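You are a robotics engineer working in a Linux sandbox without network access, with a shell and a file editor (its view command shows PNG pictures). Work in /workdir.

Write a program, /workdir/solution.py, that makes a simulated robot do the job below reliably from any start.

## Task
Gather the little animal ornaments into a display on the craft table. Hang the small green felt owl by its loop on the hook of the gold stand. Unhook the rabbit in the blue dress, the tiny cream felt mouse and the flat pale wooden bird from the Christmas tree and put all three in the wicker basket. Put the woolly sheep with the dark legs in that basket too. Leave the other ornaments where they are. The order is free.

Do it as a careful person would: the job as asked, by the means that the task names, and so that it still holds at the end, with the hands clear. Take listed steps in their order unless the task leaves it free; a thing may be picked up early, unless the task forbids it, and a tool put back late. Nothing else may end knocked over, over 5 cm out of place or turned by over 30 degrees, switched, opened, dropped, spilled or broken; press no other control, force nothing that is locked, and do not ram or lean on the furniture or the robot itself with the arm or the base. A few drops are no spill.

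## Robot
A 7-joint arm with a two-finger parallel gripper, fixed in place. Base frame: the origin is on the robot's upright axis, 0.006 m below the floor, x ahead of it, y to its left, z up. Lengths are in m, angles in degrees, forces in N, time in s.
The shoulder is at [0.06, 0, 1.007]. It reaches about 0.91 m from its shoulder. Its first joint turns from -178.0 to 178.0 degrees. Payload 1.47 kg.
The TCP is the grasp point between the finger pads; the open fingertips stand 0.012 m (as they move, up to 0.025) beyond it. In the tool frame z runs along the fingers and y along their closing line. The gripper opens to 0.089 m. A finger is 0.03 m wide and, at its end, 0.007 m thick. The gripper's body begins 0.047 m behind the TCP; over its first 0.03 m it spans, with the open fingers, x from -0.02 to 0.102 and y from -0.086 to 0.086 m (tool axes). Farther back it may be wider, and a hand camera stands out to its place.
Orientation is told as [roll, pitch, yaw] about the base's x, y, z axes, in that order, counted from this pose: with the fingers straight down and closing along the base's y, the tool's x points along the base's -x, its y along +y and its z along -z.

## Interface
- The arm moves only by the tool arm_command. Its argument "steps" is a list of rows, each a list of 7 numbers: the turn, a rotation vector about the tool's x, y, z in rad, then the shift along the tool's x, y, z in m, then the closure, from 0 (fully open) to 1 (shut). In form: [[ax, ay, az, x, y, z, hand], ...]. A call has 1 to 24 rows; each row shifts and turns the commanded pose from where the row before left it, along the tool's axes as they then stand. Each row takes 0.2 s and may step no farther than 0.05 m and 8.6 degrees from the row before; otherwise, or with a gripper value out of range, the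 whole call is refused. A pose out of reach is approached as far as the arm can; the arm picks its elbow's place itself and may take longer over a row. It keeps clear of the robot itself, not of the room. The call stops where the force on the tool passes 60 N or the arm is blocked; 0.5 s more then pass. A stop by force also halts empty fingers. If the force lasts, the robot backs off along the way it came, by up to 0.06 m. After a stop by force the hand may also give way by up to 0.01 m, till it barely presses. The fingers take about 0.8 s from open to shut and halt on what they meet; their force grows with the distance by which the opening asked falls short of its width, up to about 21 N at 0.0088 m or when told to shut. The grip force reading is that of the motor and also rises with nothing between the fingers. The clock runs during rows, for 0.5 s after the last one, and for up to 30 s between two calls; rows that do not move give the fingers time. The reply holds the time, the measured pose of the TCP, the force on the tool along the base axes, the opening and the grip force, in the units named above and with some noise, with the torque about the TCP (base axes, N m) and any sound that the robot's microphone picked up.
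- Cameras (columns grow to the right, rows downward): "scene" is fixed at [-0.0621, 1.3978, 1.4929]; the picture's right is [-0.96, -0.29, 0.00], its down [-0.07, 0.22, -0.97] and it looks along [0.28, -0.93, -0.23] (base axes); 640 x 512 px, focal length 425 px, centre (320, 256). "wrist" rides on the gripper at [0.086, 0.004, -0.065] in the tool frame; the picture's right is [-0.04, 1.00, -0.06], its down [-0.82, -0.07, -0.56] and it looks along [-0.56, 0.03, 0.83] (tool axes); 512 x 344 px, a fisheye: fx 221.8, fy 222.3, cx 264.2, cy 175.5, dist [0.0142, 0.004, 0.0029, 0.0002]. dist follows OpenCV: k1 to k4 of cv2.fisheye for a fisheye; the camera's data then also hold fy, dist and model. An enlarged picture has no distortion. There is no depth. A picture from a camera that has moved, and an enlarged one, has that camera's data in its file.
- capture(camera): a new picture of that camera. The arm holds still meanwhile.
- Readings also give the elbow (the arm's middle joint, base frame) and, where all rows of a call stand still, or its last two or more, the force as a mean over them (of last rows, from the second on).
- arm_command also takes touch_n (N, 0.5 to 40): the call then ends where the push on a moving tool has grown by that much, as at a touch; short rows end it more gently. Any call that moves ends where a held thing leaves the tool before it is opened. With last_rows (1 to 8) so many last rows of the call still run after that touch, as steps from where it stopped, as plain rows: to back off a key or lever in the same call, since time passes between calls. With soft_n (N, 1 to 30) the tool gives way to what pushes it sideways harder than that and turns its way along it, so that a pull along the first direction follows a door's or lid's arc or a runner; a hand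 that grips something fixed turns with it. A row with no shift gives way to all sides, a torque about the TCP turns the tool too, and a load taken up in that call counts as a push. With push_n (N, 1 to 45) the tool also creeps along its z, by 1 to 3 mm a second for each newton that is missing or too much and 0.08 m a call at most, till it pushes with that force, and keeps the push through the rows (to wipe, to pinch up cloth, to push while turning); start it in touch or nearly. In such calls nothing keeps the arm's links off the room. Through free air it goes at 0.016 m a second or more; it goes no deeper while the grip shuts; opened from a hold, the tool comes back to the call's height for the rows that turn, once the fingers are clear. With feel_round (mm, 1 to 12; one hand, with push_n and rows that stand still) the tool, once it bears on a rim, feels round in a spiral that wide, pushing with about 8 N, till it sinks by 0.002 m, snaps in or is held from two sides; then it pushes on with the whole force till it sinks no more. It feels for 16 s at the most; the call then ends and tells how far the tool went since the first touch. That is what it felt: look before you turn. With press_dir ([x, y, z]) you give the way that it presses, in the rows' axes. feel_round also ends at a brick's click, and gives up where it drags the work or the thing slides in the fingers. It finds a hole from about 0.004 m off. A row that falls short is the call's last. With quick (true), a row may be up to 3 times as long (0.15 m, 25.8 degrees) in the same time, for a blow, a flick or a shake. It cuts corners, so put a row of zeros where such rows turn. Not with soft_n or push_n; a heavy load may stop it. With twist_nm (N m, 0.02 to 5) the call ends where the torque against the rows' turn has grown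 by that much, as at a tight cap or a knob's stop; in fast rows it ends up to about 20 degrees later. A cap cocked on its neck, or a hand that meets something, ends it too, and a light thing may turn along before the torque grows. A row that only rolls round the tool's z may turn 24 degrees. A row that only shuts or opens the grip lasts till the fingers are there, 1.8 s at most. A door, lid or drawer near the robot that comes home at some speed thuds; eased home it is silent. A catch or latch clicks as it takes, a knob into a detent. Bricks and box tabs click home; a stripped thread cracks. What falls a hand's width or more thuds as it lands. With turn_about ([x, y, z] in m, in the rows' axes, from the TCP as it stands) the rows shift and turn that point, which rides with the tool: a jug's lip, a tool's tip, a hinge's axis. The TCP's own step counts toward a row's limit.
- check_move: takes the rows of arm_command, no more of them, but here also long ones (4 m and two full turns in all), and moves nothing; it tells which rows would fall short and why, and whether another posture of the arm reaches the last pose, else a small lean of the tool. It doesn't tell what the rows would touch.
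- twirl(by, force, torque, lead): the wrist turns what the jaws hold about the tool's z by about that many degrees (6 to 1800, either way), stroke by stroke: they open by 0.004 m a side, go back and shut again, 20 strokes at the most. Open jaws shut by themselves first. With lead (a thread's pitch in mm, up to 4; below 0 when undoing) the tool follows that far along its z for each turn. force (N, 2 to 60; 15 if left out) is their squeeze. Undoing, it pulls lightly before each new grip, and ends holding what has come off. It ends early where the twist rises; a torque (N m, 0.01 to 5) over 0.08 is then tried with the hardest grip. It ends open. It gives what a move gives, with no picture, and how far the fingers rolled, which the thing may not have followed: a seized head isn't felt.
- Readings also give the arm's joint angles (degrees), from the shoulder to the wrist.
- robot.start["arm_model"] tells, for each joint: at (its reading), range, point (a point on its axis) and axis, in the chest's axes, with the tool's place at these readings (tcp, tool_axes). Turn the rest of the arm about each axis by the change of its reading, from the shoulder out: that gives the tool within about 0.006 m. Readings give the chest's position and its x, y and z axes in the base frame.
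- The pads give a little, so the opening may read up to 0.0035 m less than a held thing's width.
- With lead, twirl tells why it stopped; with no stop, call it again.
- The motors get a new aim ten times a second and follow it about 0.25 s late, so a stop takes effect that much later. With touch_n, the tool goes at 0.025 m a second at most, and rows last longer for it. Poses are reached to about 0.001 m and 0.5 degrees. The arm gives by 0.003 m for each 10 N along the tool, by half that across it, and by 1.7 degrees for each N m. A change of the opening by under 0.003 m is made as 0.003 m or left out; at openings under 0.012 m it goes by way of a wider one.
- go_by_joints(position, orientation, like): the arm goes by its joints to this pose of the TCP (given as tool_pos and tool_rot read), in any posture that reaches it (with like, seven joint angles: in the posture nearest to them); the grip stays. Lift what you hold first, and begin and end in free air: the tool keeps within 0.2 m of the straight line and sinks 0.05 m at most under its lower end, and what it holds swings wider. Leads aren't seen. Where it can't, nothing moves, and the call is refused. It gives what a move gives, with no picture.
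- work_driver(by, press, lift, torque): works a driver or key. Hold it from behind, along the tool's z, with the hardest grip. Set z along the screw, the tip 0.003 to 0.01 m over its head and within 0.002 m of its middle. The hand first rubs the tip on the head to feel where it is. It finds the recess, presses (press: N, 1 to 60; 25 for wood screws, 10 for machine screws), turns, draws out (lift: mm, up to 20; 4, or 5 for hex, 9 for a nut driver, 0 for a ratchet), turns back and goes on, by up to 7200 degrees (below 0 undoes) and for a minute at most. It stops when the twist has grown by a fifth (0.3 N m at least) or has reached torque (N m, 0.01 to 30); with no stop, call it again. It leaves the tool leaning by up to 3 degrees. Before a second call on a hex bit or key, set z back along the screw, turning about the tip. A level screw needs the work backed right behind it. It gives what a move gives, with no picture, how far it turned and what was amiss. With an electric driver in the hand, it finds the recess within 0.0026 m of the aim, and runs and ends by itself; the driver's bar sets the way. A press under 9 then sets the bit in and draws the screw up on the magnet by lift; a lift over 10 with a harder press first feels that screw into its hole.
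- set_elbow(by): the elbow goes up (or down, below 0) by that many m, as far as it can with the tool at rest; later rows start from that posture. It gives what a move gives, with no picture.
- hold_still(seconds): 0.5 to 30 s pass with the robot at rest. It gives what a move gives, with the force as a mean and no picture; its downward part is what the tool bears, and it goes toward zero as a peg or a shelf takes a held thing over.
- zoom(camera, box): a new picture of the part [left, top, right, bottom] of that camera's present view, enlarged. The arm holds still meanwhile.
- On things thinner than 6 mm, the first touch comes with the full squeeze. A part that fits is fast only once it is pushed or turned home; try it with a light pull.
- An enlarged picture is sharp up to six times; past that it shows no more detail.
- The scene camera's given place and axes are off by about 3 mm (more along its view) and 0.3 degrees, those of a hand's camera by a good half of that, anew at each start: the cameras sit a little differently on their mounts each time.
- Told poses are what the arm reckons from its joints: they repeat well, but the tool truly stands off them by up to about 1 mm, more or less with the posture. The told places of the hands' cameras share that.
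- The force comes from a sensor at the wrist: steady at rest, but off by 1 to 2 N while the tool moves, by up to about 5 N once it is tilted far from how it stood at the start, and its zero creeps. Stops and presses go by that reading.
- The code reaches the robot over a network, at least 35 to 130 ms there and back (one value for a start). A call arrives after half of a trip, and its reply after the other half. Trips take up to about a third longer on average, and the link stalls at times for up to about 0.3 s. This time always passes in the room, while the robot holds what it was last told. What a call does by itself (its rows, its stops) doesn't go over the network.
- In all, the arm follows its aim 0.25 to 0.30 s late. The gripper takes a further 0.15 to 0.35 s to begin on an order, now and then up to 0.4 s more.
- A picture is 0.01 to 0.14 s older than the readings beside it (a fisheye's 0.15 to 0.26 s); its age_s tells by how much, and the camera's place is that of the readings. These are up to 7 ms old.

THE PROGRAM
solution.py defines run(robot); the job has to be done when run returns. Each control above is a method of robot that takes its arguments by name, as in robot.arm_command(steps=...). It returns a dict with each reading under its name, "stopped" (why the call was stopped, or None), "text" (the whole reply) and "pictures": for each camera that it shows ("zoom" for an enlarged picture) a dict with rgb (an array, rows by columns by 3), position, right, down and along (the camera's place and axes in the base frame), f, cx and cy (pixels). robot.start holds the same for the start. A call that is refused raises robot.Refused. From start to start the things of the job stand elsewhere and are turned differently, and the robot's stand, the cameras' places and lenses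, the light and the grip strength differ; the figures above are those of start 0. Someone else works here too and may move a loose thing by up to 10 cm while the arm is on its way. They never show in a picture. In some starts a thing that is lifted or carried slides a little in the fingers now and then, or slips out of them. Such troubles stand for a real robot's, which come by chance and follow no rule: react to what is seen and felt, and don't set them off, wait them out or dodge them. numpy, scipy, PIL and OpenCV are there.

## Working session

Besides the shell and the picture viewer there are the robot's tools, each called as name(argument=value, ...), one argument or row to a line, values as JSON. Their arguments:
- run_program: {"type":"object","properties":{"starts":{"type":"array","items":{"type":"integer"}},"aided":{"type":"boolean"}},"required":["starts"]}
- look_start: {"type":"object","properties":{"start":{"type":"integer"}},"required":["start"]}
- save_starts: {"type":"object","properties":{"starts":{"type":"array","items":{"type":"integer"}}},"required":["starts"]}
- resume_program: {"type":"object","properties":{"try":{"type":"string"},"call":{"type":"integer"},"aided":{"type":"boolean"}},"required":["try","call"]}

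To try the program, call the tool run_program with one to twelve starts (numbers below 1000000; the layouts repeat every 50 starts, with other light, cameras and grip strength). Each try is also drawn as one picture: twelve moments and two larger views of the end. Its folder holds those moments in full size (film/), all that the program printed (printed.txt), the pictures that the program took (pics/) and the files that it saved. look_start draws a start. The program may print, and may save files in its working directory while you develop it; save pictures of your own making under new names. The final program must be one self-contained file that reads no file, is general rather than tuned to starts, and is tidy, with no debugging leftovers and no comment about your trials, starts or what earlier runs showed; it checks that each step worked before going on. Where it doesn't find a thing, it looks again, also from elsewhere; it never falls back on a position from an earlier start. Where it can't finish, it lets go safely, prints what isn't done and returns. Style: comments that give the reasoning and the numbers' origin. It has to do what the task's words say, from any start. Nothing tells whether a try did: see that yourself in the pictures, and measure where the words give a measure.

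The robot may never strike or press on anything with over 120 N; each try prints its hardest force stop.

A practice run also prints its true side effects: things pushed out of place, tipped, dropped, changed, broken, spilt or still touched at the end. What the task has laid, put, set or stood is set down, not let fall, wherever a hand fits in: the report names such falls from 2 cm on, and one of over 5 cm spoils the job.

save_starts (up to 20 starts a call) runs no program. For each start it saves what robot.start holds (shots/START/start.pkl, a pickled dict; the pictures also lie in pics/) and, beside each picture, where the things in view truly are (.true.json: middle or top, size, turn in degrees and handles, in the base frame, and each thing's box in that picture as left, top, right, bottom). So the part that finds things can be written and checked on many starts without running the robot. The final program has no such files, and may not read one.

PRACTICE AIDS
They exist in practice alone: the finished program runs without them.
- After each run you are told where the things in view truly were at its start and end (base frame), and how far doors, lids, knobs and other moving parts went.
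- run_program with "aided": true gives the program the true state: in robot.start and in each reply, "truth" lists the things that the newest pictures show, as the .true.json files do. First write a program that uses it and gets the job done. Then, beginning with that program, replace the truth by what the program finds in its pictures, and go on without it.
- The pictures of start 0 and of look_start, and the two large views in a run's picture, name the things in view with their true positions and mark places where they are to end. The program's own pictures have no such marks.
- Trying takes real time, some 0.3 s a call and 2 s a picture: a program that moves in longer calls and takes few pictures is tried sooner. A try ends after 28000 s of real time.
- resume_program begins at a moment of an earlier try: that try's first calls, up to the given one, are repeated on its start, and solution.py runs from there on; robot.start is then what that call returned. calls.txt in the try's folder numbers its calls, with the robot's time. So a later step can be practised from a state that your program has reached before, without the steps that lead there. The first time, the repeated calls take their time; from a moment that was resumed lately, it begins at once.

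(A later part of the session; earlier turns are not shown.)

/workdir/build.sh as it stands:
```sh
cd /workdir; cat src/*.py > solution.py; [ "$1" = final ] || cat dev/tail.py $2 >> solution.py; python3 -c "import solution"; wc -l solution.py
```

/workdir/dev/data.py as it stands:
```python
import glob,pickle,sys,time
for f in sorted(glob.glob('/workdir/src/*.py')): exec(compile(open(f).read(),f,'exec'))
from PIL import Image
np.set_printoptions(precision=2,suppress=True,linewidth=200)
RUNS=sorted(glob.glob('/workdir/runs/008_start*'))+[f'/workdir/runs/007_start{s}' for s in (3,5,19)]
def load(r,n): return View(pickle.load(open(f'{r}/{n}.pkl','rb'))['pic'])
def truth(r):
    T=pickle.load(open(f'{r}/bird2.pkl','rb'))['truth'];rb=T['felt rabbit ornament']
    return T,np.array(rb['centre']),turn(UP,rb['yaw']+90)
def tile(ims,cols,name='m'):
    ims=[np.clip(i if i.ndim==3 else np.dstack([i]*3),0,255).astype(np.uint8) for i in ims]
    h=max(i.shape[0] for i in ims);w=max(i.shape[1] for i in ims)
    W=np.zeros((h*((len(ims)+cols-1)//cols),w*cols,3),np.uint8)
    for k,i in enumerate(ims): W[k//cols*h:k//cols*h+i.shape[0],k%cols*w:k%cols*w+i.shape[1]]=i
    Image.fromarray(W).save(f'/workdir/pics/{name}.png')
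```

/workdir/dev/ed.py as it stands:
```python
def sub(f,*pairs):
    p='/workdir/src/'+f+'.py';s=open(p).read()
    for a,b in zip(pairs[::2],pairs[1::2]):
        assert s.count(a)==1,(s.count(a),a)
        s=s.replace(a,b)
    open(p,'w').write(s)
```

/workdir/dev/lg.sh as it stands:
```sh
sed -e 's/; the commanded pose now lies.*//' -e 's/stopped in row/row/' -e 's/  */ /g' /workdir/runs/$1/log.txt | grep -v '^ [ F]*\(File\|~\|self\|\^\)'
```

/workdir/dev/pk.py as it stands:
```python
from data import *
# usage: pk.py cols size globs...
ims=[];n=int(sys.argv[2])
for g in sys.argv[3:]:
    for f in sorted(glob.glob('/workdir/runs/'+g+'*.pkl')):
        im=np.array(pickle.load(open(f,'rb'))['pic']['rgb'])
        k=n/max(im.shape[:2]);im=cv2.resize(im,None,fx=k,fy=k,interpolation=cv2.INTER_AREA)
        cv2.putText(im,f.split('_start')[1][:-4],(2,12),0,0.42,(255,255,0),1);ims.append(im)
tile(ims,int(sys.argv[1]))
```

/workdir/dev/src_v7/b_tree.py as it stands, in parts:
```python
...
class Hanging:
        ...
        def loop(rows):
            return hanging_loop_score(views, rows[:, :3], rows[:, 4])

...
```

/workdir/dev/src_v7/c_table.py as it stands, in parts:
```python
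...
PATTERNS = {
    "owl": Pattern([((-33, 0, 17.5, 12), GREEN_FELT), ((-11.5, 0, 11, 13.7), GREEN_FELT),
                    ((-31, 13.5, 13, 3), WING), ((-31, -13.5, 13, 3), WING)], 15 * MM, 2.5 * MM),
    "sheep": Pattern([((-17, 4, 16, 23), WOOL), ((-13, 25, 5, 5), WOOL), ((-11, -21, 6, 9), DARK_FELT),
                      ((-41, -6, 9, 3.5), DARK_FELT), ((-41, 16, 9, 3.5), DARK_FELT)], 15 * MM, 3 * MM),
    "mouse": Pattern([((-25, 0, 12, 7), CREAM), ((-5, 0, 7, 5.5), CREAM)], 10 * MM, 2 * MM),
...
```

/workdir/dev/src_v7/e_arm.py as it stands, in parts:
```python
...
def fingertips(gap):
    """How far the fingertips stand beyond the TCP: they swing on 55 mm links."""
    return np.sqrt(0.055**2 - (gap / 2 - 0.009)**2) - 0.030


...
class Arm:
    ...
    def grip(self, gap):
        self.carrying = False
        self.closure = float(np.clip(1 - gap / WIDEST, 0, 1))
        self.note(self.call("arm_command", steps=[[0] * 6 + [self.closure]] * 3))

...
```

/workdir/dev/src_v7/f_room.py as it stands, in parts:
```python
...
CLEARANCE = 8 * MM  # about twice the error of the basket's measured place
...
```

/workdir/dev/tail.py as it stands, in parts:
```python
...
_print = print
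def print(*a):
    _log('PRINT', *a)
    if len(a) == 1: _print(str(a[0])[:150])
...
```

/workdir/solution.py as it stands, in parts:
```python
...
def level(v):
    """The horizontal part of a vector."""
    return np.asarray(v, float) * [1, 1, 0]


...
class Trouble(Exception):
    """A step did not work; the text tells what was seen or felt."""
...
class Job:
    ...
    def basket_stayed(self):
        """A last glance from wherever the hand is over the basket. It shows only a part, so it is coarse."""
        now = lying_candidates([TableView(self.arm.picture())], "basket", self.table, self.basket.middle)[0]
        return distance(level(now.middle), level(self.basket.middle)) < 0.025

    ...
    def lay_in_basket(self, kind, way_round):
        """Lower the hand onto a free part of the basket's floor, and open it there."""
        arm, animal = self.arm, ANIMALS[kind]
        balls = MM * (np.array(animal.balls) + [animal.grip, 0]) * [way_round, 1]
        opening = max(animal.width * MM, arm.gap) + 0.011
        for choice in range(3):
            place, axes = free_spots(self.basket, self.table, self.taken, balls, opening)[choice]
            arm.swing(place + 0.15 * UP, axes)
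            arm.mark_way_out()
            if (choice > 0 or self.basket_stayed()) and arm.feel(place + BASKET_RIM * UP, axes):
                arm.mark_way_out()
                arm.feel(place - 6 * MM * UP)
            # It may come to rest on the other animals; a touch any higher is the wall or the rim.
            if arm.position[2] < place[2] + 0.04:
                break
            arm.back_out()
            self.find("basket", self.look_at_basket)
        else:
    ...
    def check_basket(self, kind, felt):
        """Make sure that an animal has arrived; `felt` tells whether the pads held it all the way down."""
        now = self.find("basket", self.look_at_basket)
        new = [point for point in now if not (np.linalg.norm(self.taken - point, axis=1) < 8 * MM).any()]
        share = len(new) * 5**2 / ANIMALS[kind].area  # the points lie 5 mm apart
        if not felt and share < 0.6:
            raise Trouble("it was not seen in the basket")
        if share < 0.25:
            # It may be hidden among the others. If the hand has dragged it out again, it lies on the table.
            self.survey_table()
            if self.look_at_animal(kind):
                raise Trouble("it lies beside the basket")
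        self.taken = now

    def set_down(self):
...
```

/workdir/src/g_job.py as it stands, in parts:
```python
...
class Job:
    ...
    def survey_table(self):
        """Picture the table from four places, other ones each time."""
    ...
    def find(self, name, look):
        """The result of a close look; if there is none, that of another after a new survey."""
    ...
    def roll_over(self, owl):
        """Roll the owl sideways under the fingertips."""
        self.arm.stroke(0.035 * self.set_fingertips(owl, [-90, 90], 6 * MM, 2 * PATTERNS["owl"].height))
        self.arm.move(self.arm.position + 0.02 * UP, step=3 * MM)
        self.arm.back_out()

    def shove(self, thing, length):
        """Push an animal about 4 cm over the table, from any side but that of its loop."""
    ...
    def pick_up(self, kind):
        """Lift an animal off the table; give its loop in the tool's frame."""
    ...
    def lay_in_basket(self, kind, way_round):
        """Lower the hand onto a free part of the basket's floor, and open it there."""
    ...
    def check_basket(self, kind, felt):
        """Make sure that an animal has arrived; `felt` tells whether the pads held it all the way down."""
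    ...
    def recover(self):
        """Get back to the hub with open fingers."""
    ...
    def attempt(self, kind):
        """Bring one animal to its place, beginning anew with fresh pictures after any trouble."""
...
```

run_program(
  starts=[401,405,411,416],
)

```text
start 401: the program ran to its end; ended at 459 s after 266 calls; force stops 0; side effects: none; picture: runs/046_start401/film.png
truly, at the start (base frame, m): felt owl ornament middle [0.468, 0.384, 0.77], turned 44.0 degrees; display stand hook top [0.575, 0.567, 1.058], turned -122.0 degrees; wooden bird ornament middle [0.587, -0.159, 1.387], turned -47.0 degrees; wicker basket middle [0.232, 0.564, 0.805], turned -59.0 degrees; felt rabbit ornament middle [0.643, -0.223, 1.586], turned -47.0 degrees; felt mouse ornament middle [0.623, -0.143, 1.514], turned -47.0 degrees; felt sheep ornament middle [0.4, 0.281, 0.769], turned 45.0 degrees; large lace bow middle [0.492, -0.258, 1.123], turned -47.0 degrees; large ribbon bow middle [0.512, -0.338, 1.235], turned -47.0 degrees; pink paper honeycomb drop middle [0.55, -0.332, 1.06], turned -47.0 degrees; teal paper honeycomb ball middle [0.758, 0.054, 1.299], turned -47.0 degrees
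truly, at the end (base frame, m): felt owl ornament middle [0.566, 0.573, 1.019], turned 178.0 degrees; display stand hook top [0.575, 0.567, 1.058], turned -122.0 degrees; wooden bird ornament middle [0.313, 0.517, 0.772], turned 118.0 degrees; wicker basket middle [0.232, 0.564, 0.805], turned -59.0 degrees; felt rabbit ornament middle [0.234, 0.582, 0.786], turned 178.0 degrees; felt mouse ornament middle [0.189, 0.589, 0.777], turned -83.0 degrees; felt sheep ornament middle [0.268, 0.576, 0.777], turned 146.0 degrees
truly, parts that move: green fold-out ornament cover turns from 0 (shut) to 355 (open) degrees: -0 at the start, -0 to -0 on the way, -0 at the end; brown fold-out ornament cover turns from 0 (shut) to 355 (open) degrees: 354.8 at the start, 354.8 to 354.8 on the way, 354.8 at the end
All five animals are in their places.

start 405: the program ran to its end; ended at 467 s after 263 calls; force stops 0; side effects: none; picture: runs/046_start405/film.png
truly, at the start (base frame, m): felt owl ornament middle [0.528, -0.006, 0.78], turned -1.0 degrees; display stand hook top [0.76, 0.032, 1.069], turned 161.0 degrees; wicker basket middle [0.487, 0.367, 0.813], turned -86.0 degrees; felt rabbit ornament middle [0.227, -0.562, 1.596], turned -92.0 degrees; felt mouse ornament middle [0.269, -0.491, 1.524], turned -92.0 degrees; felt sheep ornament middle [0.407, -0.032, 0.779], turned 1.0 degrees
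truly, at the end (base frame, m): felt owl ornament middle [0.764, 0.044, 1.03], turned 105.0 degrees; display stand hook top [0.76, 0.032, 1.069], turned 161.0 degrees; wooden bird ornament middle [0.472, 0.45, 0.806], turned -73.0 degrees; wicker basket middle [0.487, 0.367, 0.813], turned -86.0 degrees; felt rabbit ornament middle [0.486, 0.35, 0.803], turned 37.0 degrees; felt mouse ornament middle [0.463, 0.352, 0.787], turned -94.0 degrees; felt sheep ornament middle [0.523, 0.365, 0.786], turned 87.0 degrees
truly, parts that move: green fold-out ornament cover turns from 0 (shut) to 355 (open) degrees: -0 at the start, -0 to -0 on the way, -0 at the end; right table drawer slides from 0 (shut) to 320 (open) mm: 0 at the start, 0 to 0 on the way, 0 at the end
All five animals are in their places.

start 411: the program ran to its end; ended at 444 s after 264 calls; force stops 0; side effects: none; picture: runs/046_start411/film.png
truly, at the start (base frame, m): felt owl ornament middle [0.393, 0.35, 0.78], turned 41.0 degrees; display stand hook top [0.502, 0.515, 1.069], turned -131.0 degrees; wooden bird ornament middle [0.487, -0.198, 1.397], turned -50.0 degrees; wicker basket middle [0.15, 0.535, 0.816], turned -47.0 degrees; felt rabbit ornament middle [0.54, -0.264, 1.596], turned -50.0 degrees; felt mouse ornament middle [0.524, -0.183, 1.524], turned -50.0 degrees; felt sheep ornament middle [0.319, 0.25, 0.779], turned 43.0 degrees; large lace bow middle [0.389, -0.292, 1.133], turned -50.0 degrees; teal paper honeycomb ball middle [0.668, 0.008, 1.309], turned -50.0 degrees; large ribbon bow middle [0.405, -0.373, 1.245], turned -50.0 degrees; pink paper honeycomb drop middle [0.443, -0.368, 1.07], turned -50.0 degrees
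truly, at the end (base frame, m): felt owl ornament middle [0.495, 0.522, 1.029], turned 168.0 degrees; display stand hook top [0.502, 0.515, 1.069], turned -131.0 degrees; wooden bird ornament middle [0.153, 0.508, 0.782], turned 12.0 degrees; wicker basket middle [0.151, 0.538, 0.816], turned -46.0 degrees; felt rabbit ornament middle [0.144, 0.559, 0.81], turned -103.0 degrees; felt mouse ornament middle [0.223, 0.516, 0.783], turned 125.0 degrees; felt sheep ornament middle [0.152, 0.563, 0.787], turned -54.0 degrees
truly, parts that move: green fold-out ornament cover turns from 0 (shut) to 355 (open) degrees: -0 at the start, -0 to -0 on the way, -0 at the end; brown fold-out ornament cover turns from 0 (shut) to 355 (open) degrees: 354.8 at the start, 354.8 to 354.8 on the way, 354.8 at the end
All five animals are in their places.

start 416: the program ran to its end; ended at 450 s after 261 calls; force stops 0; side effects: none; picture: runs/046_start416/film.png
truly, at the start (base frame, m): felt owl ornament middle [0.463, 0.418, 0.767], turned 46.0 degrees; display stand hook top [0.565, 0.597, 1.056], turned -142.0 degrees; wooden bird ornament middle [0.581, -0.125, 1.385], turned -47.0 degrees; wicker basket middle [0.226, 0.515, 0.803], turned 131.0 degrees; felt rabbit ornament middle [0.637, -0.189, 1.584], turned -47.0 degrees; felt mouse ornament middle [0.617, -0.109, 1.512], turned -47.0 degrees; felt sheep ornament middle [0.388, 0.312, 0.766], turned 48.0 degrees; large lace bow middle [0.486, -0.223, 1.12], turned -47.0 degrees; large ribbon bow middle [0.506, -0.303, 1.233], turned -47.0 degrees; pink paper honeycomb drop middle [0.544, -0.297, 1.058], turned -47.0 degrees; teal paper honeycomb ball middle [0.753, 0.089, 1.297],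 turned -47.0 degrees; knitted skate ornament middle [0.568, -0.354, 1.319], turned -47.0 degrees
truly, at the end (base frame, m): felt owl ornament middle [0.559, 0.605, 1.017], turned 161.0 degrees; display stand hook top [0.565, 0.597, 1.056], turned -142.0 degrees; wooden bird ornament middle [0.251, 0.425, 0.77], turned 127.0 degrees; wicker basket middle [0.225, 0.513, 0.803], turned 131.0 degrees; felt rabbit ornament middle [0.211, 0.539, 0.791], turned -153.0 degrees; felt mouse ornament middle [0.293, 0.491, 0.77], turned 110.0 degrees; felt sheep ornament middle [0.24, 0.55, 0.775], turned 145.0 degrees
truly, parts that move: right table drawer slides from 0 (shut) to 320 (open) mm: 0 at the start, 0 to 0 on the way, 0 at the end; green fold-out ornament cover turns from 0 (shut) to 355 (open) degrees: -0 at the start, -0 to -0 on the way, -0 at the end; brown fold-out ornament cover turns from 0 (shut) to 355 (open) degrees: 354.8 at the start, 354.8 to 354.8 on the way, 354.8 at the end
All five animals are in their places.
```

```bash
cd /workdir; cat > dev/stay.py <<'E'
import glob,re,sys,numpy as np
for f in sorted(glob.glob(f'/workdir/runs/{sys.argv[1]}/log.txt')):
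    L=open(f).read().split('\n'); out=[]
    for i,l in enumerate(L):
        m=re.search(r'basket/1 likeness=(\S+) middle=\[([^\]]*)\]',l)
        if m and 'FIT' not in L[i-1]:
            p=np.array(m.group(2).split(),float)[:2]
            if 'look_at_basket' in L[i-1]: ref=p
            else: out.append((float(m.group(1)),round(1000*np.linalg.norm(p-ref))))
    print(f[14:26],out)
E
python3 dev/stay.py '046*'; cd dev; python3 pk.py 4 380 '046*/*basket_stayed'
```

```text
046_start401 [(0.64, 1), (0.59, 3), (0.57, 21), (0.61, 5)]
046_start405 [(0.54, 1), (0.54, 2), (0.52, 8), (0.5, 7)]
046_start411 [(0.5, 7), (0.55, 4), (0.48, 6), (0.48, 5)]
046_start416 [(0.52, 4), (0.58, 1), (0.52, 24), (0.56, 10)]
```

View /workdir/pics/m.png

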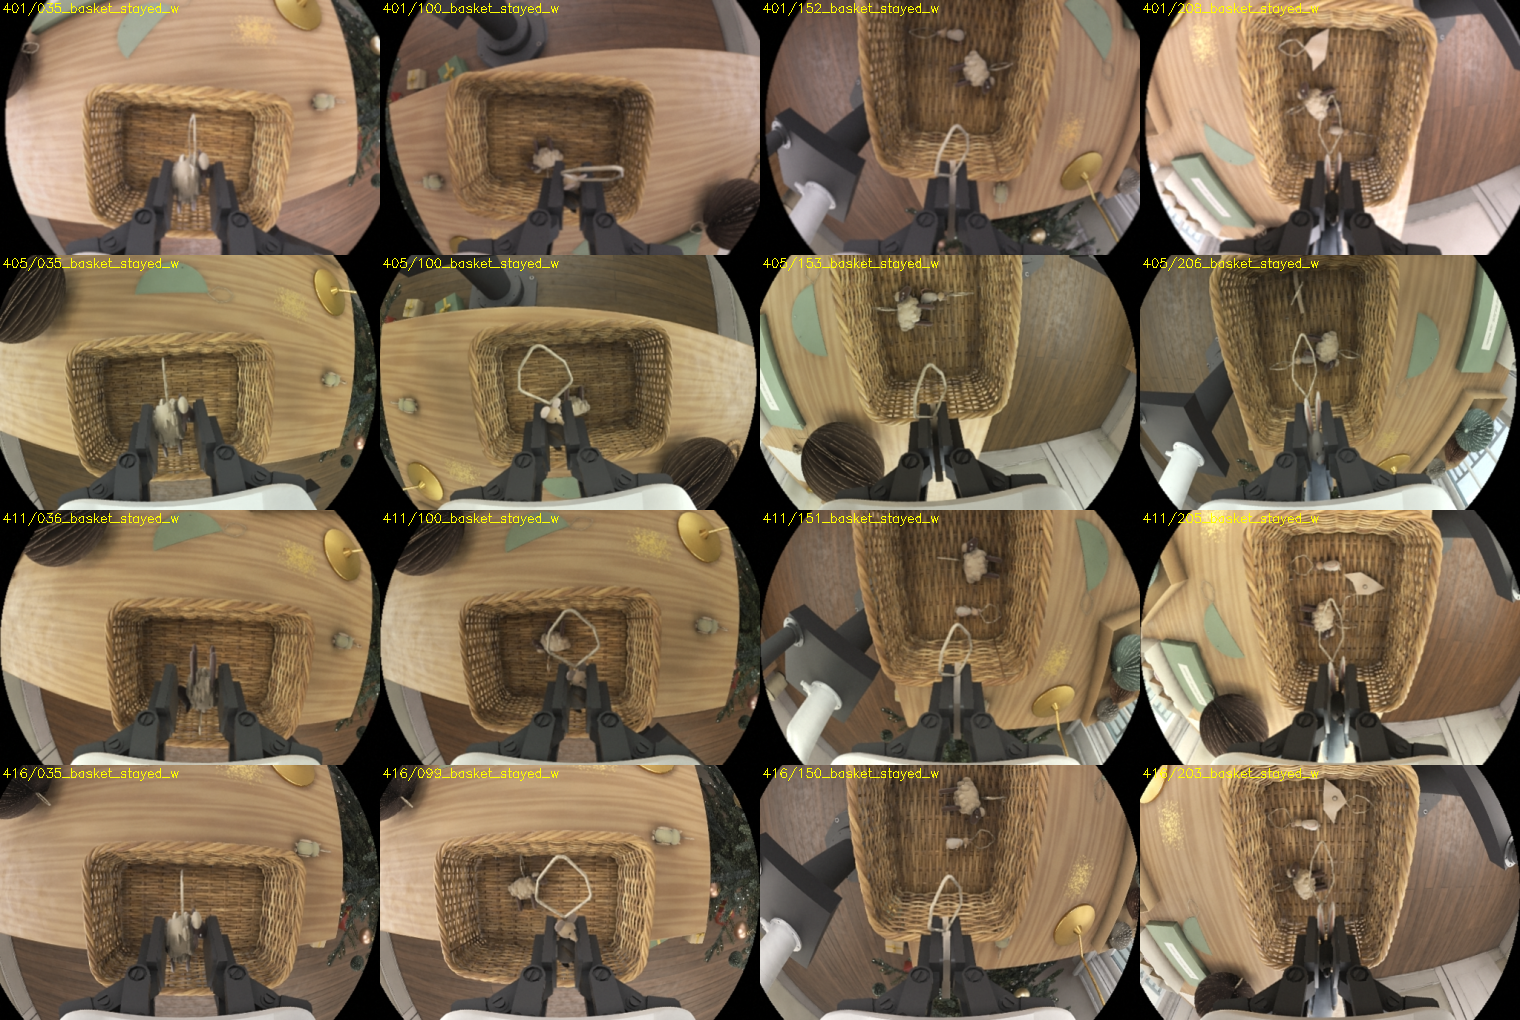

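```bash
cd /workdir/dev; python3 - <<'E'
from ed import *
sub('g_job',
'''        """A last glance from wherever the hand is over the basket. It shows only a part, so it is coarse."""''',
'''        """A last glance from low over the basket. One end may be out of view, which costs up to 25 mm."""''',
'''level(self.basket.middle)) < 0.025''','''level(self.basket.middle)) < 0.03''',
'''                raise Trouble("it lies beside the basket")
''','''                raise Trouble("it lies beside the basket")
            print(f"The {kind}: it was let go in the basket, but cannot be told from the others there.")
''',
'''            if (choice > 0 or self.basket_stayed()) and''','''            # Someone may have moved the basket meanwhile; the later choices follow a fresh measurement.
            if (choice > 0 or self.basket_stayed()) and''')
E
cd ..; rm -rf dev/src_v8; cp -r src dev/src_v8; sh build.sh final; python3 -m pyflakes solution.py 2>&1 | head; awk 'length>116 {print FILENAME": "FNR": "length}' solution.py; grep -n -i -E "truth|open\(|pickle|debug|todo|trial|earlier run|start [0-9]" solution.py; python3 - <<'E'
import ast,re
s=open('solution.py').read(); t=ast.parse(s)
names=[n.name for n in ast.walk(t) if isinstance(n,(ast.FunctionDef,ast.ClassDef))]+[x.id for n in t.body if isinstance(n,ast.Assign) for g in n.targets for x in ast.walk(g) if isinstance(x,ast.Name)]
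print('unused:',[n for n in names if len(re.findall(r'\b'+n+r'\b',s))<2])
E
sed -n '/# Taking and laying down/,/# The tree/p' solution.py
```

```text
1564 solution.py
python3.13: No module named pyflakes
unused: ['run']
    # Taking and laying down

    def set_fingertips(self, thing, sides, behind, height):
        """Put the shut fingertips down a little behind an animal's middle, on what is about so high there.

        Of the given sides, counted from its head, they face the one with the barest wood. Give that direction.
        """
        arm, place = self.arm, level(thing.middle) + self.table * UP
        options = []
        for yaw in np.add(thing.yaw, sides):
            start, end = place - behind * heading(yaw), place + 0.065 * heading(yaw)
            grip = table_grip(start, {yaw: 0, yaw + 180: 0, yaw + 90: 10, yaw - 90: 10}, 0, self.basket, self.foot)
            merit = bareness(self.table_views, start) + bareness(self.table_views, end) + 30 * min(grip.room, 0)
            options.append((merit, yaw, grip))
        _, yaw, grip = max(options)
        touching = grip.position + height * UP
        arm.grip(0)
        arm.swing(touching + 0.12 * grip.way_up, grip.axes)
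        arm.mark_way_out()
        arm.feel(touching - 0.015 * grip.way_up, grip.axes)
        if arm.position[2] > touching[2] + 0.015:
            raise Trouble("the hand met something on its way down")
        return heading(yaw)

    def roll_over(self, owl):
        """Roll the owl sideways under the fingertips."""
        self.arm.stroke(0.035 * self.set_fingertips(owl, [-90, 90], 6 * MM, 2 * PATTERNS["owl"].height))
        self.arm.move(self.arm.position + 0.02 * UP, step=3 * MM)
        self.arm.back_out()

    def shove(self, thing, length):
        """Push an animal about 4 cm over the table, from any side but that of its loop."""
        arm, behind = self.arm, length / 2 + 0.02
        way = self.set_fingertips(thing, np.arange(-120, 121, 30), behind, 0)
        arm.move(arm.position + 2 * MM * UP)
        arm.mark_way_out()
        arm.feel(arm.position + (behind + 0.01) * way)
        arm.back_out()

    def ready_to_take(self, kind, opening):
        """Find an animal, and shift it until it lies fit to be taken. Give it, its loop and the grip."""
        for _ in range(7):
            self.arm.closure = 0.0
            thing, loop = self.find(kind, lambda: self.look_at_animal(kind))
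            along = heading(thing.yaw)
            place = thing.middle + along * (along @ (thing.origin - thing.middle) - ANIMALS[kind].grip * MM)
            place[2] -= PATTERNS[kind].height
            # The owl's loop should be on the camera's side, which is up when it is hung. It has to
            # stand on edge, too, to end up open to the hook, which comes from the side.
            yaws = {thing.yaw: 0, thing.yaw + 180: 25 if kind == "owl" else 0}
            grip = table_grip(place, yaws, opening, self.basket, self.foot)
            if grip.room > 0 and kind not in self.hemmed_in and (kind != "owl" or abs(loop.axes[2, 0]) < 0.5):
                return thing, loop, grip
            self.hemmed_in.discard(kind)
            if kind == "owl":
                self.roll_over(thing)
            else:
                self.shove(thing, PATTERNS[kind].length)
        raise Trouble("it could not be brought to lie fit to be taken")

    def pick_up(self, kind):
        """Lift an animal off the table; give its loop in the tool's frame."""
        arm, opening = self.arm, ANIMALS[kind].span * MM + 0.028
        thing, loop, (down, axes, _, back) = self.ready_to_take(kind, opening)
        arm.closure = 1 - opening / WIDEST
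        arm.swing(down + 0.12 * back, axes)
        if beside_basket(thing.middle, self.basket)[0] > 0.05:
            last_look = fit_lying([TableView(arm.close_up(thing.middle, 0.1))], kind, thing.middle)[0]
            if distance(last_look.middle, thing.middle) > 0.01 or last_look.likeness < 0.6 * thing.likeness:
                raise Trouble("it no longer lies where it was seen")
        arm.mark_way_out()
        clear = arm.feel(down + 0.05 * back, axes)
        arm.mark_way_out()
        if not clear or arm.feel(down - 0.015 * back) or arm.position[2] > down[2] + 0.012:
            self.hemmed_in.add(kind)
            raise Trouble("the fingers did not meet the table where it was seen")
        self.table = arm.position[2] - hand_depth(axes, opening)
        # The fingertips come forward as they shut.
        arm.move(level(arm.position) + (self.table + hand_depth(axes, 0.025) + 1.5 * MM) * UP)
        loop = loop.relative(arm.position, arm.axes)
        arm.take()
        arm.back_out()
        return loop

    def lay_in_basket(self, kind, way_round):
        """Lower the hand onto a free part of the basket's floor, and open it there."""
        arm, animal = self.arm, ANIMALS[kind]
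        balls = MM * (np.array(animal.balls) + [animal.grip, 0]) * [way_round, 1]
        opening = max(animal.width * MM, arm.gap) + 0.011
        for choice in range(3):
            place, axes = free_spots(self.basket, self.table, self.taken, balls, opening)[choice]
            arm.swing(place + 0.15 * UP, axes)
            arm.mark_way_out()
            # Someone may have moved the basket meanwhile; the later choices follow a fresh measurement.
            if (choice > 0 or self.basket_stayed()) and arm.feel(place + BASKET_RIM * UP, axes):
                arm.mark_way_out()
                arm.feel(place - 6 * MM * UP)
            # It may come to rest on the other animals; a touch any higher is the wall or the rim.
            if arm.position[2] < place[2] + 0.04:
                break
            arm.back_out()
            self.find("basket", self.look_at_basket)
        else:
            raise Trouble("the hand could not get down into the basket")
        arm.move(arm.position + 3 * MM * UP)  # fingers that bear on the floor would drag the basket along
        arm.let_go(opening)
        if kind == "bird":
            # Left on edge it would stand 6 cm tall, in the way of what comes next. A finger lays it over.
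            inward = arm.axes[:, 1] * np.copysign(1, level(self.basket.middle - place) @ arm.axes[:, 1])
            arm.move(arm.position + 0.032 * UP, step=0.012)
            arm.feel(arm.position + 0.03 * inward + 0.008 * UP)
        arm.back_out()
        arm.grip(0)
        if arm.gap > THINNEST:
            raise Trouble("it clings to the fingers")
        arm.closure = 0.0

    def check_basket(self, kind, felt):
        """Make sure that an animal has arrived; `felt` tells whether the pads held it all the way down."""
        now = self.find("basket", self.look_at_basket)
        new = [point for point in now if not (np.linalg.norm(self.taken - point, axis=1) < 8 * MM).any()]
        share = len(new) * 5**2 / ANIMALS[kind].area  # the points lie 5 mm apart
        if not felt and share < 0.6:
            raise Trouble("it was not seen in the basket")
        if share < 0.25:
            # It may be hidden among the others. If the hand has dragged it out again, it lies on the table.
            self.survey_table()
            if self.look_at_animal(kind):
                raise Trouble("it lies beside the basket")
            print(f"The {kind}: it was let go in the basket, but cannot be told from the others there.")
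        self.taken = now

    def set_down(self):
        """Open the hand on a bare part of the table, for whatever may still be in it."""
        arm = self.arm
        arm.swing(self.hub(), aim(azimuth(self.hub()), 60))
        place = bare_spot(TableView(arm.picture()), self.table, self.foot)
        grip = table_grip(place, {azimuth(place) + 90: 0, azimuth(place) - 90: 0}, 0.06, self.basket, self.foot)
        arm.swing(place + 0.17 * UP, grip.axes)
        arm.mark_way_out()
        arm.feel(place)
        arm.let_go(0.06)
        self.to_table()

    # The tree
```

```bash
cd /workdir; grep -c " stroke:" runs/04[3-6]*/log.txt | grep -v ":0"; cd dev; python3 - <<'E'
from ed import *
sub('g_job',
'''        _, yaw, grip = max(options)
''','''        _, yaw, grip = max(options)
        if grip.room < -2 * CLEARANCE:
            raise Trouble("there is no room for the hand beside it")
''')
E
cat > x11.py <<'E'

def _run(robot):
    job = Job(robot); job.table_end = 37.2; job.survey_table()
    _print(job.attempt("owl")); job.recover()
    job.find("basket", job.look_at_basket); job.pick_up("sheep")
    job.basket = job.basket._replace(middle=job.basket.middle + [0.05, -0.03, 0])
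    job.lay_in_basket("sheep", 1); job.check_basket("sheep", True); job.check_basket("sheep", True); job.recover()
E
cd ..; sh build.sh dev dev/x11.py
```

```text
runs/045_start414/log.txt:1
1635 solution.py
```

resume_program(
  try="041_start372",
  call=51,
)

```text
start 372: the program ran to its end; ended at 530 s after 263 calls; force stops 0; side effects: none; picture: runs/047_start372/film.png
truly, at the start (base frame, m): felt owl ornament middle [0.4, 0.323, 0.776], turned 48.0 degrees; display stand hook top [0.503, 0.506, 1.065], turned -149.0 degrees; wicker basket middle [0.176, 0.493, 0.813], turned 30.0 degrees; felt rabbit ornament middle [0.606, -0.273, 1.593], turned -44.0 degrees; felt mouse ornament middle [0.581, -0.195, 1.521], turned -44.0 degrees; felt sheep ornament middle [0.338, 0.218, 0.776], turned 50.0 degrees; large lace bow middle [0.457, -0.316, 1.13], turned -44.0 degrees; teal paper honeycomb ball middle [0.707, 0.009, 1.306], turned -44.0 degrees; large ribbon bow middle [0.481, -0.395, 1.242], turned -44.0 degrees; pink paper honeycomb drop middle [0.518, -0.387, 1.067], turned -44.0 degrees
truly, at the end (base frame, m): felt owl ornament middle [0.403, 0.326, 0.776], turned 53.0 degrees; display stand hook top [0.503, 0.506, 1.065], turned -149.0 degrees; wicker basket middle [0.177, 0.494, 0.813], turned 30.0 degrees; felt rabbit ornament middle [0.606, -0.273, 1.593], turned -44.0 degrees; felt mouse ornament middle [0.581, -0.195, 1.521], turned -44.0 degrees; felt sheep ornament middle [0.174, 0.523, 0.784], turned -135.0 degrees
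truly, parts that move: green fold-out ornament cover turns from 0 (shut) to 355 (open) degrees: -0 at the start, -0 to -0 on the way, -0 at the end; brown fold-out ornament cover turns from 0 (shut) to 355 (open) degrees: 354.8 at the start, 354.8 to 354.8 on the way, 354.8 at the end
The owl: the fingers did not meet the table where it was seen.
The owl: the fingers did not meet the table where it was seen.
The owl: the fingers did not meet the table where it was seen.
The owl: the fingers did not meet the table where it was seen.
The owl: the fingers did not meet the table where it was seen.
False
The sheep: it was let go in the basket, but cannot be told from the others there.
```

```bash
cd /workdir; sh dev/lg.sh 047_start372 | grep -E "shove|stroke|roll_over|fingertips|PRINT|fit:owl/2|force|basket/1|look_at_basket|lay_in|Error" | cut -c1-130 | head -60; sh build.sh final
```

```text
 FIT Lying fit:owl/2 likeness=0.74 middle=[0.386 0.339 0.776] yaw=313.54 origin=[0.403 0.32 0.776]
PRINT The owl: the fingers did not meet the table where it was seen.
 FIT Lying fit:owl/2 likeness=0.75 middle=[0.386 0.339 0.778] yaw=313.31 origin=[0.403 0.32 0.778]
53 set_fingertips:1265 t161 [0.366 0.263 0.905] [ 39 -18 2 153 5 28 -10] [-0.1 -0.1 0.1] 0.0 16.7
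54 set_fingertips:1266 t163 [0.382 0.334 0.933] [ 39 1 7 122 0 57 3] [-0.5 0.2 -0.2] 0.0 17.6
55 set_fingertips:1268 t168 [0.382 0.334 0.812] [ 39 13 8 129 -3 38 5] [-0.2 0.1 0.5] 0.0 17.2
56 set_fingertips:1268 t169 [0.383 0.335 0.809] [ 38 13 8 129 -3 38 5] [0. 0.3 0.6] 0.0 16.7 row 3: TOUCH
57 stroke:761 t175 [0.409 0.36 0.805] [ 39 20 7 121 -4 40 5] [-0.1 -0.3 2.3] 0.0 16.9
58 roll_over:1276 t177 [0.408 0.359 0.825] [ 38 17 8 121 -3 42 5] [0.1 0.2 0. ] 0.0 16.8
59 roll_over:1277 t180 [0.382 0.334 0.931] [ 37 1 9 122 0 57 3] [-0.1 0. -0.1] 0.0 16.8
 FIT Lying fit:owl/2 likeness=0.74 middle=[0.387 0.339 0.777] yaw=315.57 origin=[0.405 0.321 0.777]
PRINT The owl: the fingers did not meet the table where it was seen.
 FIT Lying fit:owl/2 likeness=0.75 middle=[0.386 0.339 0.778] yaw=314.01 origin=[0.404 0.32 0.778]
93 set_fingertips:1265 t232 [0.366 0.263 0.904] [ 40 -19 0 153 3 27 -8] [-0.6 0.2 -0.1] 0.0 20.9
94 set_fingertips:1266 t233 [0.382 0.334 0.933] [ 41 1 5 122 0 58 2] [ 0. -0.2 -0.1] 0.0 21.1
95 set_fingertips:1268 t238 [0.382 0.334 0.818] [ 41 12 6 129 -1 39 3] [-0.3 -0.1 -0.1] 0.0 20.4
96 set_fingertips:1268 t240 [0.382 0.335 0.809] [ 40 13 6 129 -2 38 3] [-0.2 0.2 -0.2] 0.0 20.7 row 4: TOUCH
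97 stroke:761 t245 [0.408 0.359 0.805] [ 41 19 5 121 -2 40 3] [ 0. -0.7 2.4] 0.0 19.6
98 roll_over:1276 t247 [0.407 0.359 0.825] [ 40 17 6 121 -2 42 3] [-0.2 0. -0.1] 0.0 20.8
99 roll_over:1277 t250 [0.383 0.336 0.934] [ 40 1 7 121 0 57 3] [-0.3 0.2 -0.2] 0.0 21.1
 FIT Lying fit:owl/2 likeness=0.75 middle=[0.386 0.339 0.778] yaw=316.09 origin=[0.405 0.321 0.778]
PRINT The owl: the fingers did not meet the table where it was seen.
 FIT Lying fit:owl/2 likeness=0.75 middle=[0.386 0.338 0.778] yaw=316.23 origin=[0.405 0.321 0.778]
133 set_fingertips:1265 t300 [0.367 0.263 0.905] [ 42 -18 -2 153 2 28 -8] [-0.2 -0.1 0.3] 0.0 20.5
134 set_fingertips:1266 t302 [0.382 0.335 0.932] [ 43 1 3 121 0 58 0] [-0.4 -0.1 0. ] 0.0 20.6
135 set_fingertips:1268 t307 [0.382 0.334 0.813] [ 42 13 4 129 -1 38 1] [-0.1 0. 0.4] 0.0 21.1
136 set_fingertips:1268 t308 [0.382 0.334 0.809] [ 42 13 4 129 -1 38 1] [-1.1 -0.3 2.5] 0.0 21.1 row 3: TOUCH
137 stroke:761 t314 [0.407 0.36 0.806] [ 42 19 4 121 -2 40 1] [ 0.2 -0.7 2.6] 0.0 19.9
138 roll_over:1276 t316 [0.407 0.36 0.825] [ 42 17 4 120 -2 43 1] [-0.3 0.3 0.4] 0.0 20.8
139 roll_over:1277 t319 [0.382 0.334 0.932] [ 41 1 5 122 0 57 0] [-0.3 0.2 -0.3] 0.0 20.3
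 FIT Lying fit:owl/2 likeness=0.75 middle=[0.387 0.339 0.778] yaw=318.34 origin=[0.406 0.322 0.778]
PRINT The owl: the fingers did not meet the table where it was seen.
 FIT Lying fit:owl/2 likeness=0.75 middle=[0.387 0.338 0.778] yaw=319.25 origin=[0.406 0.322 0.778]
173 set_fingertips:1265 t372 [0.367 0.263 0.904] [ 38 -18 2 153 5 27 -10] [-0.3 0.2 0.3] 0.0 20.6
174 set_fingertips:1266 t373 [0.384 0.334 0.934] [ 39 1 7 121 0 58 -3] [0. 0.2 0.5] 0.0 21.2
175 set_fingertips:1268 t379 [0.383 0.334 0.818] [ 39 12 7 129 -2 39 -2] [-0.2 0.1 0.4] 0.0 21.2
176 set_fingertips:1268 t380 [0.384 0.334 0.809] [ 39 14 7 129 -2 38 -2] [-0.1 0.2 0.4] 0.0 21.1 row 4: TOUCH
177 stroke:761 t386 [0.407 0.361 0.806] [ 40 19 7 121 -4 40 -1] [0.4 0.1 1.5] 0.0 21.5
178 roll_over:1276 t388 [0.407 0.361 0.826] [ 39 17 7 120 -3 43 -1] [-0.2 0.2 -0.1] 0.0 21.2
179 roll_over:1277 t390 [0.385 0.334 0.934] [ 38 1 8 121 0 58 -3] [0. 0.2 0.2] 0.0 21.1
 FIT Lying fit:owl/2 likeness=0.75 middle=[0.388 0.34 0.777] yaw=318.75 origin=[0.407 0.324 0.777]
PRINT The owl: the fingers did not meet the table where it was seen.
204 look_at_basket:1219 t430 [0.131 0.462 1.017] [ 78 -9 -9 125 36 60 -30] [-0.1 -0.1 -0.1] 0.0579 0.1
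 FIT Lying basket/1 likeness=0.69 middle=[0.171 0.496 0.847] yaw=27.78 origin=[0.171 0.496 0.847]
 FIT Lying basket/1 likeness=0.69 middle=[0.171 0.496 0.847] yaw=208.01 origin=[0.171 0.496 0.847]
 FIT Lying fit:owl/2 likeness=0.67 middle=[0.347 0.301 0.775] yaw=255.38 origin=[0.34 0.277 0.775]
219 lay_in_basket:1340 t458 [0.207 0.47 0.946] [ 57 -3 10 130 30 42 -71] [0. 0. 0.3] 0.0301 21.1
 FIT Lying basket/1 likeness=0.62 middle=[0.172 0.493 0.851] yaw=210.44 origin=[0.172 0.493 0.851]
 FIT Lying basket/1 likeness=0.62 middle=[0.173 0.494 0.851] yaw=30.46 origin=[0.173 0.494 0.851]
221 lay_in_basket:1349 t460 [0.207 0.47 0.946] [ 57 -3 10 130 30 42 -71] [-0.1 0. 0.2] 0.0301 21.7
222 look_at_basket:1219 t462 [0.173 0.436 1.022] [ 53 -13 8 127 38 62 -32] [-0.2 0. 0.6] 0.0301 20.9
 FIT Lying basket/1 likeness=0.7 middle=[0.172 0.496 0.851] yaw=210.77 origin=[0.172 0.496 0.851]
 FIT Lying basket/1 likeness=0.7 middle=[0.171 0.494 0.851] yaw=29.18 origin=[0.171 0.494 0.851]
224 look_at_basket:1219 t464 [0.128 0.46 1.021] [ 56 -10 11 125 40 62 -33] [-0.1 0.4 0. ] 0.0301 20.5
 FIT Lying basket/1 likeness=0.72 middle=[0.174 0.494 0.851] yaw=29.93 origin=[0.174 0.494 0.851]
 FIT Lying basket/1 likeness=0.7 middle=[0.171 0.497 0.851] yaw=27.42 origin=[0.171 0.497 0.851]
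226 lay_in_basket:1340 t466 [0.192 0.504 0.946] [ 57 2 13 124 27 41 -68] [0. 0.1 0.5] 0.0291 24.1
227 lay_in_basket:1343 t469 [0.192 0.504 0.897] [ 57 6 14 128 31 34 -73] [-0.1 0.2 0.2] 0.0291 24.3
228 lay_in_basket:1345 t474 [0.192 0.503 0.807] [ 59 18 14 129 40 22 -84] [-0.3 0.3 0.2] 0.0291 24.4 row 20: TOUCH
229 lay_in_basket:1353 t475 [0.192 0.503 0.81 ] [ 59 17 13 129 40 22 -84] [-0.5 0.3 0.3] 0.0291 24.4
1566 solution.py
```

```bash
cd /workdir; cat > dev/strokes.py <<'E'
import glob,re,numpy as np
for f in sorted(glob.glob('/workdir/runs/0[1-9]*/log.txt')):
    L=open(f).read().split('\n')
    for i,l in enumerate(L):
        if ' stroke:' in l:
            def fit(rng):
                for j in rng:
                    m=re.search(r'FIT Lying (sheep|owl|mouse|bird|rabbit)/2 .*middle=\[([^\]]*)\]',L[j])
                    if m and not re.search(r'FIT Lying \w+/2',L[j-1]): return m.group(1),np.array(m.group(2).split(),float)
            a,b=fit(range(i,0,-1)),fit(range(i,len(L)))
            if not a or a[0]!='owl': continue
            nxt=next((x.split()[1] for x in L[i+1:] if re.match(r'\d+ (stroke|pick_up)',x)),'-')
            print(f[14:26],b and np.round(1000*np.linalg.norm((a[1]-b[1])[:2])),'next',nxt, re.sub(' +',' ',l)[:110])
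E
python3 dev/strokes.py
```

```text
023_start55/ 3.0 next stroke:704 24 stroke:704 t48 [0.562 0.01 0.809] [ 21 20 -20 120 10 41 -4] [0. 0.2 0.2] 0.0 18.0
023_start55/ 3.0 next stroke:704 34 stroke:704 t74 [0.566 0.01 0.809] [ 24 21 -23 119 13 41 -5] [0.4 0. 0.7] 0.0 20.9
023_start55/ 1.0 next pick_up:1042 44 stroke:704 t99 [0.569 0.012 0.808] [ 28 23 -27 118 15 42 -9] [0.2 0. 0.6] 0.0 16.7
023_start65/ 4.0 next stroke:704 24 stroke:704 t45 [0.442 0.354 0.791] [ 42 24 1 116 -1 39 0] [ 0.1 0.1 -0.2] 0.0 19.0
023_start65/ 4.0 next stroke:704 34 stroke:704 t68 [0.44 0.349 0.793] [ 42 23 1 118 0 39 1] [-0.1 -0.1 -0.3] 0.0 20.8
023_start65/ 4.0 next pick_up:1042 44 stroke:704 t92 [0.442 0.353 0.791] [ 43 24 0 117 0 40 -4] [0.2 0.6 0.7] 0.0 19.8
024_start55/ 275.0 next pick_up:1042 35 stroke:704 t178 [0.638 0.184 0.812] [ 29 37 -14 93 11 52 -55] [-0.8 0. 3.4] 0.0 21.3
025_start101 7.0 next pick_up:1042 217 stroke:704 t408 [0.527 0.523 0.791] [ 41 52 20 78 -58 52 -83] [-0.1 -0.2 0.3] 0.0 16.1
033_start152 21.0 next pick_up:1129 72 stroke:736 t128 [0.324 0.359 0.821] [ 34 4 22 146 76 12 80] [0.4 1.3 1.3] 0.0 21.0
033_start152 309.0 next pick_up:1129 312 stroke:736 t484 [0.474 0.467 0.808] [ 12 42 48 111 79 -14 71] [2. 2.1 9.6] 0.0 21.6
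041_start373 201.0 next - 274 stroke:761 t476 [0.796 0.327 0.82 ] [ 6 62 26 68 -52 17 32] [-0.7 -0.9 5.4] 0.0 22.3
045_start414 25.0 next pick_up:1307 316 stroke:761 t564 [0.498 0.034 0.798] [ -2 11 6 135 -2 34 100] [0.4 0.7 0.7] 0.0 19.5
047_start372 1.0 next pick_up:1314 57 stroke:761 t175 [0.409 0.36 0.805] [ 39 20 7 121 -4 40 5] [-0.1 -0.3 2.3] 0.0 16.9
047_start372 0.0 next pick_up:1314 97 stroke:761 t245 [0.408 0.359 0.805] [ 41 19 5 121 -2 40 3] [ 0. -0.7 2.4] 0.0 19.6
047_start372 1.0 next pick_up:1314 137 stroke:761 t314 [0.407 0.36 0.806] [ 42 19 4 121 -2 40 1] [ 0.2 -0.7 2.6] 0.0 19.9
047_start372 3.0 next pick_up:1314 177 stroke:761 t386 [0.407 0.361 0.806] [ 40 19 7 121 -4 40 -1] [0.4 0.1 1.5] 0.0 21.5
```

```bash
cd /workdir/dev; python3 - <<'E'
from ed import *
sub('g_job',
'''            # The owl's loop should be on the camera's side, which is up when it is hung. It has to
            # stand on edge, too, to end up open to the hook, which comes from the side.
''','''            # The owl's loop should be on the camera's side, which is up when it is hung.
''',
'''            if grip.room > 0 and kind not in self.hemmed_in and (kind != "owl" or abs(loop.axes[2, 0]) < 0.5):
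                return thing, loop, grip
            self.hemmed_in.discard(kind)
            if kind == "owl":
                self.roll_over(thing)
            else:
                self.shove(thing, PATTERNS[kind].length)
''','''            if grip.room < 0 or kind in self.hemmed_in:
                self.hemmed_in.discard(kind)
                self.shove(thing, PATTERNS[kind].length)
            elif kind == "owl" and abs(loop.axes[2, 0]) > 0.5:
                # Only a loop that stands on edge ends up open to the hook, which comes from the side.
                self.roll_over(thing)
            else:
                return thing, loop, grip
''',
'''"""Roll the owl sideways under the fingertips."""''','''"""Roll the owl off its side, onto its back or belly, under the fingertips."""''')
E
sh lg.sh 041_start373 | grep -E "fit:owl/2|lying_loop|^27[0-9] " | cut -c1-110 | sed -n 2,22p; sh lg.sh 041_start373 | grep "fit:owl/2" | awk '{print $4}' | sort | uniq -c | tail -8;  python3 pk.py 4 330 '041_start373/26*look_at_animal' '041_start373/27*look_at_animal' '041_start373/280*look_at_animal'
```

```text
 FIT Loop lying_loop knot=[ 0.415 -0.057 0.783] seen=[0.497 0.741]
 FIT Loop lying_loop knot=[ 0.41 -0.028 0.795] seen=[0.214 0.18 ]
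 FIT Lying fit:owl/2 likeness=0.72 middle=[ 0.535 -0.007 0.785] yaw=264.09 origin=[ 0.533 -0.032 0.785]
 FIT Loop lying_loop knot=[ 0.533 -0.032 0.785] seen=[0.59 0.42]
 FIT Loop lying_loop knot=[0.544 0.022 0.789] seen=[0.091 0.144]
 FIT Lying fit:owl/2 likeness=0.44 middle=[0.628 0.406 0.768] yaw=176.04 origin=[0.602 0.407 0.768]
 FIT Lying fit:owl/2 likeness=0.62 middle=[0.819 0.337 0.782] yaw=290.12 origin=[0.828 0.313 0.782]
 FIT Loop lying_loop knot=[0.831 0.319 0.793] seen=[0.2 0.189]
 FIT Loop lying_loop knot=[0.814 0.355 0.791] seen=[0.866 0.606]
270 roll_over:1235 t462 [0.63 0.268 0.918] [-18 31 50 102 -33 43 18] [-0.9 -0.7 -0.1] 0.0 20.0
271 roll_over:1236 t464 [0.823 0.34 0.934] [ 7 60 34 54 -44 34 19] [-2.1 -1.8 -0.3] 0.0 20.1
272 roll_over:1238 t469 [0.824 0.339 0.82 ] [ 8 70 29 54 -49 23 25] [-1.3 -1.7 2.7] 0.0 22.3
273 roll_over:1238 t470 [0.824 0.339 0.82 ] [ 8 70 29 54 -49 23 25] [-2.1 -1.6 1.5] 0.0 21.8 row 1: TOUCH
274 stroke:761 t476 [0.796 0.327 0.82 ] [ 6 62 26 68 -52 17 32] [-0.7 -0.9 5.4] 0.0 22.3
275 roll_over:1242 t478 [0.795 0.326 0.836] [ 5 60 27 69 -51 19 31] [-2. -1.8 0.2] 0.0 19.7
276 roll_over:1243 t480 [0.823 0.34 0.933] [ 7 60 34 54 -43 34 19] [-1.8 -1.9 -0.3] 0.0 20.5
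277 look_at_animal:1183 t484 [0.527 0.429 0.918] [ 3 31 47 100 -35 45 29] [-1. -0.8 0.2] 0.089 0.0
279 look_at_animal:1183 t486 [0.59 0.341 0.917] [ -8 30 47 102 -31 42 16] [-1. -0.7 0. ] 0.089 0.1
 FIT Lying fit:owl/2 likeness=0.44 middle=[0.629 0.404 0.769] yaw=177.15 origin=[0.604 0.405 0.769]
 FIT Lying fit:owl/2 likeness=0.44 middle=[0.631 0.403 0.774] yaw=176.75 origin=[0.605 0.404 0.774]
 FIT Lying fit:owl/2 likeness=0.36 middle=[0.842 0.318 0.783] yaw=-2.97 origin=[0.867 0.317 0.783]
      1 likeness=0.34
      1 likeness=0.35
      2 likeness=0.36
      7 likeness=0.43
     12 likeness=0.44
      1 likeness=0.62
      1 likeness=0.69
      1 likeness=0.72
```

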